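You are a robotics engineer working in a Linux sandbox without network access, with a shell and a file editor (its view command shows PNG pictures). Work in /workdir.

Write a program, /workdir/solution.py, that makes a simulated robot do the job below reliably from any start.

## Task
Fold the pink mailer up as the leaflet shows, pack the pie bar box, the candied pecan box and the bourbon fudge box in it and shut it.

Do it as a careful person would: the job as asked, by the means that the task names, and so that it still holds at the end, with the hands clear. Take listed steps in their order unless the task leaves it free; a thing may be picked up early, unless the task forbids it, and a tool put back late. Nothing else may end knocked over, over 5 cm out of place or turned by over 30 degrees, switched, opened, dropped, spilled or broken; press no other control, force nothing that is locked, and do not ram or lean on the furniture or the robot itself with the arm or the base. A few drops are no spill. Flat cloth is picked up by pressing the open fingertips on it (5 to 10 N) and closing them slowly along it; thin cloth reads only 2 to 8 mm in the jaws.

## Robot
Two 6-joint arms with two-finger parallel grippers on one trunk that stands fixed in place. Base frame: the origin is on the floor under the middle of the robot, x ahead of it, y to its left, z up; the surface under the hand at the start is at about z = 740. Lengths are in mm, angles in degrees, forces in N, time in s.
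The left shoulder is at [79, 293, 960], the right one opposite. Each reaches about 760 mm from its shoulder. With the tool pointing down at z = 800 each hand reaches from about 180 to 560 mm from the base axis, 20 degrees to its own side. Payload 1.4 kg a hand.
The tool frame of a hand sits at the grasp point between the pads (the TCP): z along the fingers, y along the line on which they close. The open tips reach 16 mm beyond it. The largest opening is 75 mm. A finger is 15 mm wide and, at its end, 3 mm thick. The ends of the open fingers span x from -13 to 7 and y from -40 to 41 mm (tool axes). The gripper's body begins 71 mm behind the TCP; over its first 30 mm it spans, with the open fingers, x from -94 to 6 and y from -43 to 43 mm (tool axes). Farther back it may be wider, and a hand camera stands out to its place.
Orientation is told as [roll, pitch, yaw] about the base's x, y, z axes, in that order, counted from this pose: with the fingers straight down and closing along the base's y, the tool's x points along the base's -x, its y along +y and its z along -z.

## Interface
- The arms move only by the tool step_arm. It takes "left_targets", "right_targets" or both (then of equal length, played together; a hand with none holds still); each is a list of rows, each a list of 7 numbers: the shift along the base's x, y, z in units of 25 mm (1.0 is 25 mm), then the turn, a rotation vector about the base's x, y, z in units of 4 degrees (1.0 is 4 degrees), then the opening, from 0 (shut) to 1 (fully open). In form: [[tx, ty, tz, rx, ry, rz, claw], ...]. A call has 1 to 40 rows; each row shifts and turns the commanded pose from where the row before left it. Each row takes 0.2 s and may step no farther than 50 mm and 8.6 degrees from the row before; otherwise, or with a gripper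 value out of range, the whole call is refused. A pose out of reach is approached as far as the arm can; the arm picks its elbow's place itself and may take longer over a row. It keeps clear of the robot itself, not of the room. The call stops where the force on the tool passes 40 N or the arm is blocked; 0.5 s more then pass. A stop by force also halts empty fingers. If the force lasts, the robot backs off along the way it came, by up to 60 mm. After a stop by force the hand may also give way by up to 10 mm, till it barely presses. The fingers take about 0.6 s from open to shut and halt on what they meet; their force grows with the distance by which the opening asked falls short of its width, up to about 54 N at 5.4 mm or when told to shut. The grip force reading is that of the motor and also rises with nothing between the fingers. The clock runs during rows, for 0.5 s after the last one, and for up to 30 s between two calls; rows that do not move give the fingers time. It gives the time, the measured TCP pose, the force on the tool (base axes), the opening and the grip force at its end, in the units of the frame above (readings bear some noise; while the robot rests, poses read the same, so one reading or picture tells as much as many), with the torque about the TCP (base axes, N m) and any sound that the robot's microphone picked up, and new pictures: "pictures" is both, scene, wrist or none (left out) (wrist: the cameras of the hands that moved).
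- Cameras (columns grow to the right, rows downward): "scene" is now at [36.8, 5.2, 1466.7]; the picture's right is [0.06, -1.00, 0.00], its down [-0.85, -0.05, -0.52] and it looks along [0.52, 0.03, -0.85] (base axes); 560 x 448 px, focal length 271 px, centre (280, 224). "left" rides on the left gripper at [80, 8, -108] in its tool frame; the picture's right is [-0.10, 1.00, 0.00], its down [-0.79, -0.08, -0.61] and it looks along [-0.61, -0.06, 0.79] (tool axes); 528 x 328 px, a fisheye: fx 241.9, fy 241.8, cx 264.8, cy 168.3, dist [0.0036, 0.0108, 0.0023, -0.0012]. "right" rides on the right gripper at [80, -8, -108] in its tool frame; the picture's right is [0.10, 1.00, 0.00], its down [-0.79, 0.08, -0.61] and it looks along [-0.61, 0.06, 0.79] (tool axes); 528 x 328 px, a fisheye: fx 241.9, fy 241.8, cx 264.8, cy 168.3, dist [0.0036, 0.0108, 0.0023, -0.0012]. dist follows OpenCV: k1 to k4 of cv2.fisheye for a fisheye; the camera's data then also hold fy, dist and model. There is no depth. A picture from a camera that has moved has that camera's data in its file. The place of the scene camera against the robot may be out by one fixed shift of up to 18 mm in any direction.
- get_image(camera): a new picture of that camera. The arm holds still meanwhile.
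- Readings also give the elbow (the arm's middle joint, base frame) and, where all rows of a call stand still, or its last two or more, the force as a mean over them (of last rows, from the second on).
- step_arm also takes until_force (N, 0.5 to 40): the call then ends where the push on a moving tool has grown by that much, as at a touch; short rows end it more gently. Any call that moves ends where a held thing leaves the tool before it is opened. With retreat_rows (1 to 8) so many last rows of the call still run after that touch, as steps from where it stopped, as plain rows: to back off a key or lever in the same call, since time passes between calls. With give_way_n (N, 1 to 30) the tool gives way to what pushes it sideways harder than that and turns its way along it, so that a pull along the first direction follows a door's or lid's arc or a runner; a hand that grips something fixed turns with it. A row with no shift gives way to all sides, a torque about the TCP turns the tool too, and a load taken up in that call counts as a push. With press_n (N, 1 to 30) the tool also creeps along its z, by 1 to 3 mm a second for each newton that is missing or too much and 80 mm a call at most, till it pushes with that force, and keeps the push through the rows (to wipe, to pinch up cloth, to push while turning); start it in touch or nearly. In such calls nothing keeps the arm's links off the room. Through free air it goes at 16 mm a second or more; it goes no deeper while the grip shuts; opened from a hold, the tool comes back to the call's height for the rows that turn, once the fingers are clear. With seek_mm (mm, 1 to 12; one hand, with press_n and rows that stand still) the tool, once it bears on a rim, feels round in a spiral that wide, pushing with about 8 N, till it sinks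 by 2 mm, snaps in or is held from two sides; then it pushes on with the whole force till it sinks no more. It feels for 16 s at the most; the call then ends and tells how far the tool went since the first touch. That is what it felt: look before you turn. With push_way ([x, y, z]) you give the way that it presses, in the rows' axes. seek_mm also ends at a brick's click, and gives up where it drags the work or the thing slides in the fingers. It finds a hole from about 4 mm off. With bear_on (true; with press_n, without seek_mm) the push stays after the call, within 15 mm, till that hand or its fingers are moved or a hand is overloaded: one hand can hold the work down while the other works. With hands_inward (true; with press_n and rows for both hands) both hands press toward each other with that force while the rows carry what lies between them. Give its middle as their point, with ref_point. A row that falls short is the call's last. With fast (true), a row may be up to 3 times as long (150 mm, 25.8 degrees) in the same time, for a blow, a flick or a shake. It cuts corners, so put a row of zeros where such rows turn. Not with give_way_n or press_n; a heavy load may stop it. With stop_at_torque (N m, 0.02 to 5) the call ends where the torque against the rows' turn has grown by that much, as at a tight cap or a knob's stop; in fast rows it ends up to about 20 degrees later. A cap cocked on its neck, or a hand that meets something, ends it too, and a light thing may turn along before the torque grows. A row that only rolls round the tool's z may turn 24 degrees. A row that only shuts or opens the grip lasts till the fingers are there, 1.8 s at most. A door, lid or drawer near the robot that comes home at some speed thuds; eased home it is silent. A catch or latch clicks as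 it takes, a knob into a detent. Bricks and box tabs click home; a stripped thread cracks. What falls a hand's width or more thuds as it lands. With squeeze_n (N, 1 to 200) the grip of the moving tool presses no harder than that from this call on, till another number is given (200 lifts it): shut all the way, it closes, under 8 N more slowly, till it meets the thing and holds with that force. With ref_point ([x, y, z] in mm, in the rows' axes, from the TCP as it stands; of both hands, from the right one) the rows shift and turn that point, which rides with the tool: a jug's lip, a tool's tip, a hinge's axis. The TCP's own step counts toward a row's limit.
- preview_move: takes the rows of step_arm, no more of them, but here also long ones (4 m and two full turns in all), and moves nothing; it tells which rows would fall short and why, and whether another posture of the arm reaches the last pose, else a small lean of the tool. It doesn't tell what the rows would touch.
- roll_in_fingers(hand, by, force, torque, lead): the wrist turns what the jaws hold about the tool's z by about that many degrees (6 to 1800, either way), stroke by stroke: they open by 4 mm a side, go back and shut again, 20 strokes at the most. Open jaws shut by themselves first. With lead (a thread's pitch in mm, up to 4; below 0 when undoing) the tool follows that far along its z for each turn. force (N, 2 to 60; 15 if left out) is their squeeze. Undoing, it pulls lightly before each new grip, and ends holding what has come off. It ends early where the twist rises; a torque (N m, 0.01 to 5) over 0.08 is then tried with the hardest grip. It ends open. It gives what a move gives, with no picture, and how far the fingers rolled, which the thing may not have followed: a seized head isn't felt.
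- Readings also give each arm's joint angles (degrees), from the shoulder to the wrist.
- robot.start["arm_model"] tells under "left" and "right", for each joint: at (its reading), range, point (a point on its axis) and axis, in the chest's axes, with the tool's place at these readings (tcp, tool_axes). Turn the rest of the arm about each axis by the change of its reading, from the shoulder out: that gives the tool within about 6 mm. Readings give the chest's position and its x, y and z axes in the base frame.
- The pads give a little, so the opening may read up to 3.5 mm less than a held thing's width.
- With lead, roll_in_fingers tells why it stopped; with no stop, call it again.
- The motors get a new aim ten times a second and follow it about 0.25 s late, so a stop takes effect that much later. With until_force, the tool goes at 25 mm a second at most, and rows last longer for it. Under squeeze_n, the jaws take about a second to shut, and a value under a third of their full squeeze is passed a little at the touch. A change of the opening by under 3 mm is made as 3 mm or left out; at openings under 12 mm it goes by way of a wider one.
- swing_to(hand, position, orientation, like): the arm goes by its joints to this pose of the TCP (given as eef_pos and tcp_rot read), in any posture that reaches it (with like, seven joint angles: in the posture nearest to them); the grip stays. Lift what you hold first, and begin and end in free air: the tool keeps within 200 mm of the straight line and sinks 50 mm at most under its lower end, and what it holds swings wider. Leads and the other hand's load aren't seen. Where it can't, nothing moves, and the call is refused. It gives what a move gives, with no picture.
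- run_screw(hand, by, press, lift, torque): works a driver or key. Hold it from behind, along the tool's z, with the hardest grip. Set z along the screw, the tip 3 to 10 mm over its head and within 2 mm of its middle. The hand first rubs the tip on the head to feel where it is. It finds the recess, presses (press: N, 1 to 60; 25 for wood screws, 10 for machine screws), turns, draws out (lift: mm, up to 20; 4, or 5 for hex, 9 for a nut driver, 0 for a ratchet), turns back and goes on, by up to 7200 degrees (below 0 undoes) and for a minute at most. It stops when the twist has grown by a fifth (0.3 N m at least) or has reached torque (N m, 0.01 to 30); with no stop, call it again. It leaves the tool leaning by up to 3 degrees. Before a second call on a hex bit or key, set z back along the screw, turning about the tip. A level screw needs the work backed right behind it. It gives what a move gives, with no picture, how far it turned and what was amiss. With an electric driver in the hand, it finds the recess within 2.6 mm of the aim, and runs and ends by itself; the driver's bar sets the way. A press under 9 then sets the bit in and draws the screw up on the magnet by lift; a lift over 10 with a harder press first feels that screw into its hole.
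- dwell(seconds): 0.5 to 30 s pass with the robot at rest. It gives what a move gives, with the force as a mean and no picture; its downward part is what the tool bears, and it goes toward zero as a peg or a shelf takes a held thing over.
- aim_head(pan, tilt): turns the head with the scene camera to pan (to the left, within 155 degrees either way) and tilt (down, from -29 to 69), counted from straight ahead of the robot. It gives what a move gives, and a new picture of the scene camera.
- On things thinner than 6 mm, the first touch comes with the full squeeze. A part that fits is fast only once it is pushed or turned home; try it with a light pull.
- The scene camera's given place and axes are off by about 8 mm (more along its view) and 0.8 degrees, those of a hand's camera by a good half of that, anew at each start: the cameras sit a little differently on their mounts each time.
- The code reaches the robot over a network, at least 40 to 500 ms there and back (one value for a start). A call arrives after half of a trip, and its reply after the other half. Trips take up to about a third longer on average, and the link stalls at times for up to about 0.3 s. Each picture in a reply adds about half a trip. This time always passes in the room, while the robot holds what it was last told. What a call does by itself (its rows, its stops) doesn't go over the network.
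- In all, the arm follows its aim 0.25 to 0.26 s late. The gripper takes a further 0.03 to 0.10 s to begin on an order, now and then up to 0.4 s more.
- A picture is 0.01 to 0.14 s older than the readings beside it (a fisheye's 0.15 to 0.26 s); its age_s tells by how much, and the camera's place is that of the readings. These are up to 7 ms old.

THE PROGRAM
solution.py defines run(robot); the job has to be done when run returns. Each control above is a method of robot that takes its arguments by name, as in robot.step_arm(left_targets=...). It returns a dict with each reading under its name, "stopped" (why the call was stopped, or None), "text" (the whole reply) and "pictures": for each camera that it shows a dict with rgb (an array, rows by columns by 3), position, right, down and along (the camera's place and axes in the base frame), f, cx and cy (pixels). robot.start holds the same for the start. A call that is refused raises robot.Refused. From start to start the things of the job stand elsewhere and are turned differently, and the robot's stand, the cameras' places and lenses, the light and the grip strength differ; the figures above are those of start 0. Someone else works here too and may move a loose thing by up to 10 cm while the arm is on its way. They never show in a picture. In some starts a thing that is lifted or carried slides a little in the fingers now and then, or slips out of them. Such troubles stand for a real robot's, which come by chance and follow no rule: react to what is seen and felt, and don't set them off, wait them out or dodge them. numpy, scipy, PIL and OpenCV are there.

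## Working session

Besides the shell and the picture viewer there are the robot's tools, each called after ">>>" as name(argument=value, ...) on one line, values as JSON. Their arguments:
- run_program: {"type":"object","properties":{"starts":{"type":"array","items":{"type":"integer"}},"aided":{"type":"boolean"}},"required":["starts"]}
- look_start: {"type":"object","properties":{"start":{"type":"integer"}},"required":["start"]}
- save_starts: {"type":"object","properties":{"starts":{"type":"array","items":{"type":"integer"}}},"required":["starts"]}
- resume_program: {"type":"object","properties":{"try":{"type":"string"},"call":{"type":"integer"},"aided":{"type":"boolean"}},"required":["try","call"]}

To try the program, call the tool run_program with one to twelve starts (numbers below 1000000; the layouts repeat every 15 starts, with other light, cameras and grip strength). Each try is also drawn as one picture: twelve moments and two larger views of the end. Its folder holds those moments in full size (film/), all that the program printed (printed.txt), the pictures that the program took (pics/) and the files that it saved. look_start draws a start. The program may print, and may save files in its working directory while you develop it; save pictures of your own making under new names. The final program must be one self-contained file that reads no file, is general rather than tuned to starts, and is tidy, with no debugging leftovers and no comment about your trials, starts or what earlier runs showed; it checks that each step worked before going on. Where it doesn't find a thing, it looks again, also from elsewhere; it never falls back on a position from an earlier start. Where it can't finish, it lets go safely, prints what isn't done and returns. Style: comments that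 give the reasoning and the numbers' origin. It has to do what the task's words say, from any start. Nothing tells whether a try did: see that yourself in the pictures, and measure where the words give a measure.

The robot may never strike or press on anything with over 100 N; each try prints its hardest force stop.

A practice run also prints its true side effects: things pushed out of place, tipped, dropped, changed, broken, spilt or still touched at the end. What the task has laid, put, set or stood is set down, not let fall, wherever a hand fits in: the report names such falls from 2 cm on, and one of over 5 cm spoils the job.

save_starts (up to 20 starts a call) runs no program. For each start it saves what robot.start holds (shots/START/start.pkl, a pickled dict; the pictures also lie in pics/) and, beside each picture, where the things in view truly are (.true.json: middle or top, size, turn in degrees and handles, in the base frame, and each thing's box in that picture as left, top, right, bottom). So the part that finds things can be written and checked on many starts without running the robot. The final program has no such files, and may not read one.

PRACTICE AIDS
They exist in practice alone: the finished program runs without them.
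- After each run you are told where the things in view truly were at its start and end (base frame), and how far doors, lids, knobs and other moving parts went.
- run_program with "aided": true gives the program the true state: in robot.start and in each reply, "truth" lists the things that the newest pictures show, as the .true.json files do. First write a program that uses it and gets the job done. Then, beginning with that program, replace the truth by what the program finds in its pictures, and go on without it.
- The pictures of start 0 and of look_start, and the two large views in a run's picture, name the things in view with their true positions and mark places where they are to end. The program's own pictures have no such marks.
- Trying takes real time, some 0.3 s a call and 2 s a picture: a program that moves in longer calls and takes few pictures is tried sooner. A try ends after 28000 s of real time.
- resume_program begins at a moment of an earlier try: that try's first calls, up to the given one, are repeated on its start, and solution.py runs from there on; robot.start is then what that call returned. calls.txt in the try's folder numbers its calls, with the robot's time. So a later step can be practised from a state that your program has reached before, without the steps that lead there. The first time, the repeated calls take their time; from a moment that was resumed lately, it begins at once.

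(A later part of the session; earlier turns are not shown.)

```bash
cd /workdir && ls && wc -l src/*.py && cat tmp/ed.py && cat mk
```

```text
__pycache__
bak
dev
eq
final_090.py
m.py
mk
pics
runs
shots
solution.py
src
src_082
src_083
src_084
src_087
src_088
st.py
start0
tmp
tr
trs
  119 src/dbg.py
  226 src/p1.py
  362 src/p2.py
  152 src/p3.py
  407 src/p4.py
  482 src/p5.py
   79 src/p6.py
 1827 total
def sub(f,a,b):
    f='/workdir/src/'+f+'.py'; s=open(f).read(); assert s.count(a)==1,(f,a,s.count(a)); open(f,'w').write(s.replace(a,b))
def cut(f,a,b,new):
    f='/workdir/src/'+f+'.py'; s=open(f).read(); i=s.index(a); j=s.index(b,i) if b else len(s); open(f,'w').write(s[:i]+new+s[j:])
#!/bin/bash
# mk [CONFIG LINE] ; builds solution.py with the harness.  mk final -> without
cd /workdir
if [ "$1" = final ]; then cat src/p[1-6].py > solution.py; exit; fi
cat src/p[1-6].py src/dbg.py > solution.py; echo "$1" >> solution.py
if [ -n "$2" ]; then python3 - $2 $3 >> solution.py <<'P'
import sys,pickle,base64,glob
L=pickle.load(open(glob.glob('runs/'+sys.argv[1].replace('/','_start'))[0]+'/log.pkl','rb'))
print('RESUME =',base64.b64encode([r for r in L if r['n']==int(sys.argv[2])][0]['snap']))
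P
fi
python3 -m py_compile solution.py
```

```bash
cd /workdir && cat src/p1.py src/p2.py
```

```text
"""Fold a flat roll-end mailer, pack three small boxes in it and shut it.

Plan
  1. Find the flat blank and use its known outline to calibrate both arms and all three cameras.
  2. Put the goods out of the way, then fold in the leaflet's order: front and back walls, ears,
     side walls with their inner walls and tabs, lid wings.
  3. Pack the goods side by side and shut the lid with wings and tuck flap inside.
After every step both hands withdraw and the three cameras measure the mailer's place and all its
creases. The next step is chosen from that measurement, so a step that failed is simply done again.

Units: mm, degrees, N. "Box frame": origin under the middle of the mailer's floor, X toward the lid,
Y to its left, Z up from the table. A side s is +1 for left and -1 for right.
"""
import collections
import contextlib
import copy
import re

import cv2
import numpy as np
from scipy.spatial.transform import Rotation

# ------------------------------------------------------------------------------------- geometry


def V(*a):
    return np.array(a, float)


def unit(v):
    return v / np.linalg.norm(v)


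def cos(a):
    return np.cos(np.radians(a))


def sin(a):
    return np.sin(np.radians(a))


def wrap(a):
    return (a + 180) % 360 - 180


def rv(*v):
    """Rotation matrix of a rotation vector in degrees."""
    return cv2.Rodrigues(np.radians(V(*v)))[0]


def to_rv(R):
    """Rotation vector, in degrees, of a matrix."""
    return np.degrees(Rotation.from_matrix(R).as_rotvec())


def yawed(a):
    """Rotation matrix of a turn about the vertical."""
    return rv(0, 0, a)


UP = V(0, 0, 1)
DOWNWARD = np.diag([-1., 1., -1.])      # tool axes with the fingers straight down
HAND = {1: 'left', -1: 'right'}
TIP = V(1, 0, 16)                       # fingertips in the tool frame
TABLE = 740.                            # the calibration keeps the table at this height
CARD = 2.6                              # thickness of the board


def lean(s, tilt, fwd=0, yaw=0):
    """Tool axes: turned inward by yaw, then leaning out to side s by tilt and pointing ahead by fwd."""
    return rv(-s * tilt, -fwd, 0) @ yawed(-s * yaw) @ DOWNWARD


def square(s, tilt, fwd):
    """Like lean, but the jaws close exactly across a crease that runs along X."""
    return rv(-s * tilt, 0, 0) @ rv(0, -fwd, 0) @ DOWNWARD


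def _panels():
    """name: (parent, point on the hinge, direction away from it, outline), measured on the flat blank."""
    panels = {
        'floor': (None, None, None, [(-64, -103), (64, -103), (64, 103), (-64, 103)]),
        'front': ('floor', (-64, 0), (-1, 0), [(-64, -100), (-64, 100), (-127, 100), (-127, 12), (-119, 7),
                                               (-117, 0), (-119, -7), (-127, -12), (-127, -100)]),
        'back': ('floor', (64, 0), (1, 0), [(64, -100), (127, -100), (127, 100), (64, 100)]),
        'lid': ('back', (127, 0), (1, 0), [(127, -93), (251, -93), (251, 93), (127, 93)]),
        'tuck': ('lid', (251, 0), (1, 0), [(251, -87), (290, -87), (303, -78), (308, -62), (308, 62),
                                           (303, 78), (290, 87), (251, 87)])}
    ear = [(66, 100), (125, 100), (122.5, 133), (110, 158.4), (66, 158.4)]
    wing = [(128, 92), (246.5, 92), (226, 145.5), (190, 146), (175, 142), (155, 130), (137.5, 113.5)]
    for s, side in HAND.items():
        for name, parent, y, outline in (
                ('front ear', 'front', 100, [(-x, y) for x, y in ear]),
                ('back ear', 'back', 100, ear),
                ('wing', 'lid', 92, wing),
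                ('outer', 'floor', 103, [(-64, 103), (64, 103), (64, 166), (-64, 166)]),
                ('top', side + ' outer', 166, [(-62, 166), (62, 166), (62, 173), (-62, 173)]),
                ('inner', side + ' top', 173, [(-61, 173), (61, 173), (59.5, 233.5), (-59.5, 233.5)])):
            panels[f'{side} {name}'] = (parent, (0, s * y), (0, s), [(x, s * y) for x, y in outline])
    return panels


PANELS = _panels()
NAMES = list(PANELS)
PARENT = [NAMES.index(p[0]) if p[0] else -1 for p in PANELS.values()]
HINGE = np.array([(*(p[1] or (0, 0)), 0) for p in PANELS.values()], float)
AXIS = np.array([(p[2][1], -p[2][0], 0) if p[2] else (0, 0, 0) for p in PANELS.values()], float)


class Box:
    """The mailer's state: x, y, yaw, then the angle of each panel against its parent."""

    def __init__(self, pose=(0, 0, 0)):
        self.state = np.r_[pose, np.zeros(len(NAMES) - 1)]

    def __getitem__(self, name):
        return self.state[2 + NAMES.index(name)]

    def __setitem__(self, name, angle):
        self.state[2 + NAMES.index(name)] = angle

    @property
    def pose(self):
        return self.state[:3]

    @property
    def axes(self):
        return yawed(self.state[2])

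    def but(self, pose=None, **angles):
        """A copy with another pose or other angles."""
        box = copy.deepcopy(self)
        if pose is not None:
            box.state[:3] = pose
        for name, angle in angles.items():
            box[name] = angle
        return box

    def to_base(self, p):
        return V(*self.state[:2], TABLE) + np.asarray(p, float) @ self.axes.T

    def from_base(self, p):
        return (p - V(*self.state[:2], TABLE)) @ self.axes

    def frames(self):
        """For each panel the rotation and shift that take its flat coordinates to the base frame."""
        Rs, ts = [self.axes], [self.to_base((0, 0, CARD / 2))]
        for k in range(1, len(NAMES)):
            R, t, Q = Rs[PARENT[k]], ts[PARENT[k]], rv(*AXIS[k] * self.state[2 + k])
            Rs.append(R @ Q)
            ts.append(t + R @ (HINGE[k] - Q @ HINGE[k]))
        return np.array(Rs), np.array(ts)

    def on(self, name, *p):
        """Box-frame place of the point that lies at p when the panel is flat."""
        Rs, ts = self.frames()
        k = NAMES.index(name)
        return self.from_base(Rs[k] @ V(*p) + ts[k])


class Arm:
    """Kinematics of one arm from the robot's own model."""

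    def __init__(self, start, hand):
        model = start['arm_model'][hand]
        chest, origin = np.array(start['chest axes'], float).T, V(*start['chest position'])
        self.used = [i for i, r in enumerate(model['range']) if r[1] > r[0]]
        self.q0, self.limits, points, axes = (np.array(model[k], float)[self.used]
                                              for k in ('at', 'range', 'point', 'axis'))
        self.points = points @ chest.T + origin
        self.axes = np.array([unit(chest @ a) for a in axes])
        self.p0 = chest @ model['tcp'] + origin
        self.R0 = Rotation.from_matrix(chest @ np.array(model['tool_axes']).T).as_matrix()
        self.offsets = np.zeros(6)      # true joint angles less their readings

    def fk(self, q):
        """TCP, tool axes, and a point and the direction of each joint's axis."""
        R, t, points, axes = np.eye(3), np.zeros(3), [], []
        for axis, point, angle in zip(self.axes, self.points, q - self.q0):
            points.append(R @ point + t)
            axes.append(R @ axis)
            Q = rv(*axis * angle)
            R, t = R @ Q, t + R @ (point - Q @ point)
        return R @ self.p0 + t, R @ self.R0, np.array(points), np.array(axes)

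    def ik(self, p, R, q):
        """Damped least squares from q; gives the joints and the miss (mm; 1 rad counts 200 mm)."""
        for _ in range(40):
            p1, R1, points, axes = self.fk(q)
            miss = np.r_[p - p1, 200 * np.radians(to_rv(R @ R1.T))]
            if np.linalg.norm(miss) < .05:
                break
            J = np.vstack([np.cross(axes, p1 - points).T, 200 * axes.T])
            d = np.degrees(np.linalg.solve(J.T @ J + 25 * np.eye(6), J.T @ miss))
            q = np.clip(q + d * min(1, 20 / (abs(d).max() + 1e-9)), *self.limits.T)
        return q, np.linalg.norm(miss)

    def shifted(self, p, R, q, dq):
        """The pose (p, R) near joints q after these joints have turned by dq."""
        (p1, R1), (p2, R2) = self.fk(q)[:2], self.fk(q + dq)[:2]
        return p + p2 - p1, R2 @ R1.T @ R

    def slack(self, way):
        """Degrees to the nearest joint stop in this pose, below 0 if it is out of reach.

        The elbow's last 15 degrees are not counted: a straight arm cannot push."""
        q, miss = self.ik(way.tcp(), way.R, self.q0)
        room = np.minimum(q - self.limits[:, 0], self.limits[:, 1] - q) - V(0, 0, 15, 0, 0, 0)
        return -miss if miss > 1 else room.min()


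class Way:
    """A waypoint: tip place p, tool axes R, opening w, and the force F to put on the work.

    p is the place of the finger on the tool's +y or -y side (finger = 1, -1) or lies midway (0)."""

    def __init__(self, p, R, w=0., finger=0, F=(0, 0, 0)):
        self.p, self.R, self.w, self.finger, self.F = V(*p), R, w, finger, V(*F)

    def tcp(self):
        return self.p - self.R @ (TIP + V(0, self.finger * self.w / 2, 0))

    def but(self, shift=(0, 0, 0), w=None, F=None):
        """A shifted copy, or one with another opening or force."""
        return Way(self.p + shift, self.R, self.w if w is None else w, self.finger, self.F if F is None else F)


# --------------------------------------------------------------------------------------- vision


class View:
    """One picture with its camera: place p and axes R (right, down, along) in the base frame."""

    def __init__(self, picture, p, R):
        self.p, self.R = p, R
        self.f = V(picture['f'], picture.get('fy', picture['f']))
        self.centre = V(picture['cx'], picture['cy'])
        self.dist = picture.get('dist')
        rgb = np.asarray(picture['rgb'])
        self.size = V(rgb.shape[1], rgb.shape[0])
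        # Differences of log colours depend little on shading; the 12 keeps dark pixels from being noisy.
        self.log = np.log(cv2.GaussianBlur(rgb.astype(np.float32), (0, 0), .7) + 12)
        self.pink = (self.log[..., 0] + self.log[..., 2]) / 2 - self.log[..., 1]
        self.glare = (rgb[..., 0] > 226) & (rgb[..., 2] > 208)      # overexposed card is as white as a wall
        self.hidden = np.zeros(rgb.shape[:2], np.uint8)
        if self.dist is not None:       # the black corners of a fisheye picture
            black = cv2.morphologyEx((rgb.max(2) < 14).astype(np.uint8), cv2.MORPH_OPEN, np.ones((5, 5)))
            self.hidden = cv2.dilate(black, np.ones((9, 9)))
        self.card = None

    def _bend(self, t):
        return 1 + t * t * np.polyval(np.asarray(self.dist)[::-1], t * t)

    def project(self, P):
        """Pixels of base-frame points."""
        d = (P - self.p) @ self.R
        if self.dist is None:
            return self.centre + self.f * d[..., :2] / np.maximum(d[..., 2:], 20)
        r = np.linalg.norm(d[..., :2], axis=-1, keepdims=True) + 1e-9
        t = np.arctan2(r, d[..., 2:])
        return self.centre + self.f * d[..., :2] / r * t * self._bend(np.minimum(t, 1.6))

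    def rays(self, uv):
        """Base-frame directions of pixels."""
        xy = (uv - self.centre) / self.f
        r = np.linalg.norm(xy, axis=-1, keepdims=True) + 1e-9
        t = np.arctan(r) if self.dist is None else r / self._bend(r / self._bend(r))
        return np.concatenate([xy / r * np.sin(t), np.cos(t)], -1) @ self.R.T

    @staticmethod
    def pick(image, uv, outside=0):
        """The image's values at the pixels uv."""
        grid = uv.astype(np.float32).reshape(len(uv), -1, 2)
        values = cv2.remap(image, grid, None, cv2.INTER_LINEAR, borderValue=outside)
        return values.reshape(*uv.shape[:-1], *image.shape[2:])

    def fill(self, outlines, hull=False):
        """Mask of the polygons (or of their convex hulls) whose corners are given in the base frame."""
        mask = np.zeros_like(self.hidden)
        for outline in outlines:
            uv = np.round(self.project(outline) * 8).astype(np.int32)
            cv2.fillPoly(mask, [cv2.convexHull(uv) if hull else uv], 1, shift=3)
        return mask

    def hide(self, solids):
        """Leaves out what these convex solids cover, and rates every other pixel from -1 to 1 for card."""
        ahead = [P[(P - self.p) @ self.R[:, 2] > 20] for P in solids]
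        self.hidden |= cv2.dilate(self.fill([P for P in ahead if len(P) > 2], hull=True), np.ones((5, 5)))
        # Wood is the least pink large surface; the card lies 0.16 to 0.28 above it, grey 0.04.
        wood = np.percentile(self.pink[self.hidden == 0], 20)
        self.card = np.clip((self.pink - wood - .11) / .04, self.glare - np.float32(1), 1) * (self.hidden == 0)


def cuboid(lo, hi):
    return np.array([(x, y, z) for x in (lo[0], hi[0]) for y in (lo[1], hi[1]) for z in (lo[2], hi[2])], float)


def arm_solids(arm, q, width, own_camera):
    """Convex solids round an arm; its own camera sees only the gripper."""
    p, R, joints, _ = arm.fk(q)
    # A finger widens from its tip to its carriage, by 45 degrees on the tool's -x side.
    finger = np.vstack([cuboid((-8, -2, 18), (9, 5, 18)), cuboid((-58, -2, -34), (10, 27, -34)),
                        cuboid((-96, -2, -66), (10, 29, -50))]) + (0, width / 2, 0)
    parts = [finger, finger * (1, -1, 1), cuboid((-96, -45, -90), (10, 45, -54))]
    if own_camera:
        return [P @ R.T + p for P in parts]
    parts += [cuboid((-80, -36, -200), (-8, 36, -86)), cuboid((-10, -22, -140), (104, 22, -104))]
    ball = np.vstack([cuboid((-.6,) * 3, (.6,) * 3), np.eye(3), -np.eye(3)])
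    links = [np.vstack([joints[i] + r * ball, joints[i + 1] + r * ball])
             for i, r in ((1, 70), (2, 60), (3, 62), (4, 50))]
    return [P @ R.T + p for P in parts] + links


PLATE = cuboid((0, -420, 850), (165, 420, 890))         # the plate that the arms stand on


def _outlines():
    """Points every 6 mm along each panel's outline with outward normals, and each panel's convex hull."""
    panel, points, normals, hulls = [], [], [], []
    for k, name in enumerate(NAMES):
        corners = np.array(PANELS[name][3], np.float32)
        if cv2.contourArea(corners, True) < 0:
            corners = corners[::-1]
        for a, b in zip(corners, np.roll(corners, -1, 0)):
            n = max(1, round(np.linalg.norm(b - a) / 6))
            along = unit(b - a)
            for t in (np.arange(n) + .5) / n:
                panel.append(k)
                points.append((*(a + t * (b - a)), 0))
                normals.append((along[1], -along[0], 0))
        hull = cv2.convexHull(corners)[:, 0].astype(float)
        out = np.array([unit(e)[::-1] * (1, -1) for e in np.roll(hull, -1, 0) - hull])
        hulls.append((out.T, (out * hull).sum(1)))
    return np.array(panel), np.array(points, float), np.array(normals, float), hulls


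EDGE_PANEL, EDGE_POINT, EDGE_NORMAL, HULLS = _outlines()
EDGE_SPLIT = np.flatnonzero(np.diff(EDGE_PANEL)) + 1
MOVES = np.eye(len(NAMES), dtype=bool)                  # MOVES[k, j]: panel k swings with crease j
for _k in range(1, len(NAMES)):
    MOVES[_k] |= MOVES[PARENT[_k]]


def outline_points(Rs, ts):
    return np.einsum('nij,nj->ni', Rs[EDGE_PANEL], EDGE_POINT) + ts[EDGE_PANEL]


def outlines(box):
    """Each panel's outline in the base frame."""
    return np.split(outline_points(*box.frames()), EDGE_SPLIT)


def overlap(views, box):
    """Card pixels less other pixels inside the mailer's silhouette, summed over the views."""
    polygons = outlines(box)
    return sum(float(np.vdot(view.fill(polygons).astype(np.float32), view.card)) for view in views)


def cast(Rs, ts, eye, rays):
    """Distance along each ray to the first panel that it meets, and that panel (-1: none)."""
    far, hit = np.full(len(rays), np.inf), np.full(len(rays), -1)
    for k, (R, t, (normals, reach)) in enumerate(zip(Rs, ts, HULLS)):
        o, d = (eye - t) @ R, rays @ R
        u = (np.sign(o[2]) * CARD / 2 - o[2]) / (d[:, 2] + 1e-12)
        met = (u > 0) & (u < far) & ((o[:2] + u[:, None] * d[:, :2]) @ normals < reach + .4).all(1)
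        far[met], hit[met] = u[met], k
    return far, hit


def visible_edges(view, Rs, ts):
    """Outline points that the view shows: place, pixel, outward normal, panel, whether card lies behind."""
    R = Rs[EDGE_PANEL]
    X = outline_points(Rs, ts)
    facing = ((view.p - X) * R[:, :, 2]).sum(1)
    X = X + np.sign(facing)[:, None] * R[:, :, 2] * CARD / 2
    out = np.einsum('nij,nj->ni', R, EDGE_NORMAL)
    uv, distance = view.project(X), np.linalg.norm(X - view.p, axis=1)
    along = view.project(X + np.cross(R[:, :, 2], out)) - uv
    n = along[:, ::-1] * (1, -1) / (np.linalg.norm(along, axis=1, keepdims=True) + 1e-9)
    n *= np.sign((n * (view.project(X + out) - uv)).sum(1))[:, None]
    far, hit = cast(Rs, ts, view.p, view.rays(np.clip(np.r_[uv - 1.5 * n, uv + 2.5 * n], 0, view.size)))
    inside, beyond = np.split(hit, 2)
    flush = (abs((R[:, :, 2] * Rs[beyond, :, 2]).sum(1)) > .97) & (far[len(X):] < distance + 12)
    shown = ((inside == EDGE_PANEL) & ~flush & (abs(facing) > .06 * distance)
             & (uv > 4).all(1) & (uv < view.size - 5).all(1) & (view.pick(view.hidden, uv, 1) == 0))
    return X[shown], uv[shown], n[shown], EDGE_PANEL[shown], beyond[shown] >= 0


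def seek_edges(view, uv, n, inner, reach):
    """Looks along the normals for the edge; gives its offset in pixels and its strength.

    Against the table an edge is a drop in pinkness; against other card it is a step in brightness."""
    steps = np.arange(-reach - 2, reach + 3.)
    line = uv[:, None] + steps[:, None] * n[:, None]

    def drop(image):
        p = view.pick(image, line)
        return (p[:, :-4] + p[:, 1:-3] - p[:, 3:-1] - p[:, 4:]) / 2

    r = drop(view.pink) / .2
    r = np.where(inner[:, None], np.maximum(r, abs(drop(view.log[..., 0])) / .3), r)
    hidden = view.pick(view.hidden, line, 1) > 0
    r[hidden[:, :-4] | hidden[:, 4:]] = 0
    near = np.exp(-.5 * (steps[2:-2] / reach) ** 2)
    i = ((np.minimum(r, 1) + .2 * r) * near)[:, 1:-1].argmax(1) + 1
    a, b, c = (r[np.arange(len(i)), i + k] for k in (-1, 0, 1))
    return steps[2:-2][i] + np.clip((a - c) / (2 * np.minimum(a - 2 * b + c, -1e-6)), -1, 1), b


def fit_edges(views, box, spread, play, reaches):
    """Robust least squares of the mailer's state and of a small shift of each camera on the edges seen.

    spread and play are the standard deviations expected of the state and of a camera (mm, degrees).
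    Box and views are changed. Gives the edges' information matrix and the share of the silhouette matched."""
    m = len(box.state)
    prior = np.diag(1 / np.r_[spread, np.tile(np.repeat(play, 3), len(views))] ** 2)
    total = np.zeros(len(prior))
    for reach in reaches:
        Rs, ts = box.frames()
        hinges, axes = np.einsum('kij,kj->ki', Rs, HINGE) + ts, np.einsum('kij,kj->ki', Rs, AXIS)
        axes[0] = UP
        rows = []
        for i, view in enumerate(views):
            X, uv, n, panel, inner = visible_edges(view, Rs, ts)
            if not len(X):
                continue
            offset, strength = seek_edges(view, uv, n, inner, reach)
            G = np.stack([((view.project(X + e / 10) - uv) * n).sum(1) * 10 for e in np.eye(3)], 1)
            J = np.zeros((len(X), len(prior)))
            J[:, :2] = G[:, :2]
            J[:, 2:m] = np.radians((np.cross(axes, X[:, None] - hinges) * G[:, None]).sum(2)) * MOVES[panel]
            J[:, m + 6 * i:m + 6 * i + 6] = -np.c_[G, np.radians(np.cross(X - view.p, G))]
            rows.append((J, offset, strength, inner))
        if not rows:
            return 0 * prior, 0
        J, offset, strength, inner = map(np.concatenate, zip(*rows))
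        trust = np.clip((strength - .2) / .3, 0, 1) * np.where(inner, .3, 1) / 4     # 2 px for a good edge
        x = np.zeros(len(prior))
        for k in range(8):
            miss = offset - J @ x
            w = trust / (1 + (miss / max(.8, reach / (2 + 1.2 * k))) ** 2) ** 2
            info = J.T @ (J * w[:, None])
            x = np.linalg.solve(info + prior, J.T @ (w * offset) - prior @ total)
        total += x
        box.state += x[:m]
        for view, d in zip(views, x[m:].reshape(-1, 6)):
            view.p, view.R = view.p + d[:3], rv(*d[3:]) @ view.R
    return info, ((abs(miss) < 1.5) & (strength > .3) & ~inner).sum() / max(40, (~inner).sum())


def spreads(pose, creases):
    """Standard deviations of the state; 3 mm of place count as a degree of yaw."""
    return np.r_[pose, pose, pose / 3, np.full(len(NAMES) - 1, creases)]


def climb(score, x, steps, halvings):
    """Coordinate ascent of score from x, in steps that are halved so many times."""
    x, best = V(*x), score(x)
    for size in .5 ** np.arange(halvings + 1):
        for _ in range(12):
            trials = [x + sign * size * d for d in np.diag(steps) for sign in (1, -1)]
            scores = [score(t) for t in trials]
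            if max(scores) <= best:
                break
            x, best = trials[int(np.argmax(scores))], max(scores)
    return x, best


def search_pose(views, box):
    """The mailer's pose from anywhere on the table, for its present shape; views[0] is the scene camera's."""
    view = views[0]
    centres = [P.mean(0) for P in outlines(box.but((0, 0, 0)))]
    probes = np.vstack([c + .75 * (P[::5] - c) for c, P in zip(centres, outlines(box.but((0, 0, 0))))])
    grid = np.array([(x, y, 0) for x in range(220, 700, 15) for y in range(-360, 400, 15)], float)
    card, found = cv2.GaussianBlur(view.card, (0, 0), 1.5), []
    for yaw in range(-180, 180, 10):
        score = view.pick(card, view.project(grid[:, None] + probes @ yawed(yaw).T)).mean(1)
        pose = (*grid[score.argmax(), :2], yaw)
        found.append((overlap(views, box.but(pose)), pose))
    tops = [climb(lambda p: overlap(views, box.but(p)), pose, (12, 12, 4), 2) for _, pose in sorted(found)[-4:]]
    return max(tops, key=lambda top: top[1])[0]


def scan_creases(views, box, names):
    """Tries each named crease over its whole range. The expected angle wins where the views cannot tell."""
    expected = box.but()
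    for name in 2 * list(names):
        low = -70 if name == 'lid' else -30 if 'ear' in name else 0
        trials = [box.but(**{name: a}) for a in (box[name], *np.arange(low, 125, 7.))]
        if name == 'back':      # the lid makes most of the silhouette, so it is also tried pointing as it does
            trials += [trial.but(lid=box['lid'] + box['back'] - trial['back']) for trial in trials[1:]]
        scores = [overlap(views, trial) - .6 * abs(trial.state - expected.state).sum() for trial in trials]
        box.state = trials[int(np.argmax(scores))].state


def measure(views, expected, creases):
    """The share of the silhouette that is matched, and the mailer's state, from what it is expected to be.

    While the match is poor the search widens: to all creases, then to the whole table, as someone may have moved it."""
    found = []
    for names, anywhere in ((creases, False), (NAMES[1:], False), (creases, True)):
        box, cameras = expected.but(), [copy.copy(view) for view in views]
        if anywhere:
            box.state[:3] = search_pose(views, box)
        for _ in range(2):
            box.state[:3] = climb(lambda p: overlap(views, box.but(p)), box.pose, (8, 8, 3), 2)[0]
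            scan_creases(views, box, names)
        _, matched = fit_edges(cameras, box, spreads(6, 6), (.8, .25), (7, 5, 4, 3, 2))
        if not found or matched > found[0] + .03:
            found = matched, box
        if found[0] > .78:
            break
    return found


def lock_on(view, box):
    """Turns a camera that may be off by many degrees until the mailer's silhouette falls on the card."""
    mask, card = (cv2.resize(a.astype(np.float32), None, fx=.25, fy=.25, interpolation=cv2.INTER_AREA)
                  for a in (view.fill(outlines(box)), view.card))
    match = cv2.matchTemplate(np.pad(card, 12), mask, cv2.TM_CCORR)
    du, dv = np.degrees((V(*cv2.minMaxLoc(match)[3]) - 12) * 4 / view.f)
    view.R = view.R @ rv(dv, -du, 0)


GOOD = V(90, 46, 20)                    # length, width and height of each small box
GOODS = ('pie bar', 'candied pecan', 'bourbon fudge')


def good_corners(pose, z=TABLE):
    return cuboid(-GOOD * (.5, .5, 0), GOOD * (.5, .5, 1)) @ yawed(pose[2]).T + (*pose[:2], z)


def colour_map(view, name, box, inside):
    """Rates each pixel from -1 to 1 for the colour of this good, and from 0 to 1 for bare wood.

    Against the wood the pie bar box is redder (pinkness +0.1), the pecan box greener (red -0.3), the fudge box
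    lacks blue (yellow +0.5) and the card has more of it (yellow -0.5)."""
    red, yellow = view.log[..., 0] - view.log[..., 1], view.log[..., 1] - view.log[..., 2]
    shown = (view.hidden == 0) & (cv2.dilate(view.fill(outlines(box)), np.ones((3, 3))) == 0)
    table = view.fill([cuboid((300, -430, TABLE), (650, 430, TABLE))], hull=True).astype(bool) & shown
    table = table if table.any() else shown
    red, yellow = red - np.median(red[table]), yellow - np.median(yellow[table])
    rating = {'pie bar': np.min([(red - yellow - .08) / .06, (red + .03) / .04, (yellow + .27) / .05], 0),
              'candied pecan': np.minimum((yellow - red - .09) / .06, (-red - .1) / .06),
              'bourbon fudge': (yellow - .17) / .1}[name]
    if inside:      # only what shows through the mailer's opening; there shaded card is as red as the pie bar box
        wings = [P for panel, P in zip(NAMES, outlines(box)) if 'wing' in panel]
        opening = view.fill([box.to_base(cuboid((-60, -92, 65), (60, 92, 65)))], hull=True)
        shown = (view.hidden == 0) & (opening > view.fill(wings))
        if name == 'pie bar':
            card = np.percentile(yellow[view.fill(outlines(box)) > 0], 35)
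            rating = np.min([(yellow - card - .08) / .04, (.25 - yellow) / .1, (red + .03) / .05], 0)
        return np.clip(rating, -1, 1) * shown, np.zeros_like(red)
    wood = (abs(red) < .06) & (abs(yellow) < .1)
    return np.clip(rating, -1, 1) * shown, np.where(shown, wood, .6).astype(np.float32)


def find_good(views, name, box, inside=False):
    """Pose (x, y, direction of the long side) of a good on the table or in the mailer, or None."""
    maps = [colour_map(view, name, box, inside) for view in views]
    px, z = 4, TABLE + CARD * inside
    xs, ys = np.arange(130, 820, px), np.arange(-660, 700, px)
    plan = np.stack([*np.meshgrid(xs, ys, indexing='ij'), np.full((len(xs), len(ys)), z + 14)], -1)
    colour, wood = zip(*[[view.pick(a, view.project(plan)) for a in pair] for view, pair in zip(views, maps)])
    colour, wood = sum(colour) / np.maximum(1, np.count_nonzero(colour, axis=0), dtype=np.float32), np.max(wood, 0)
    u, v = np.mgrid[-20:21, -20:21] * px
    best = (-np.inf,)
    for yaw in range(0, 180, 12):
        # Distance outside the good's rectangle: its colour within, wood in a ring round it.
        d = np.maximum(abs(u * cos(yaw) + v * sin(yaw)) - GOOD[0] / 2, abs(v * cos(yaw) - u * sin(yaw)) - GOOD[1] / 2)
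        within, ring = (k.astype(np.float32) / k.sum() for k in (d < 0, (d > 10) & (d < 24)))
        score = cv2.filter2D(colour, -1, within - ring / 2) + cv2.filter2D(wood, -1, ring)
        i, j = np.unravel_index(score[xs < 730].argmax(), score.shape)      # no hand reaches farther
        best = max(best, (score[i, j], (xs[i], ys[j], yaw)))

    def masks(pose):
        corners = good_corners(pose, z)         # in the mailer, neighbours hide all but the top
        return [view.fill([corners[1::2] if inside else corners], hull=True) for view in views]

    def match(pose):
        return sum(float((mask * m[0]).sum()) for mask, m in zip(masks(pose), maps))

    pose, score = climb(match, best[1], (6, 6, 8), 3)
    around = np.linalg.norm(plan[..., :2] - pose[:2], axis=2)
    if pose[0] > 660 and wood[(around > 52) & (around < 70)].mean() < .45:
        return None         # one of the leaflet's drawings, which have paper round them
    shown = sum(np.count_nonzero(mask * m[0]) for mask, m in zip(masks(pose), maps))
    return pose if score > (.1 if inside else .2) * shown and shown > .4 * max(map(np.sum, masks(pose))) else None
```

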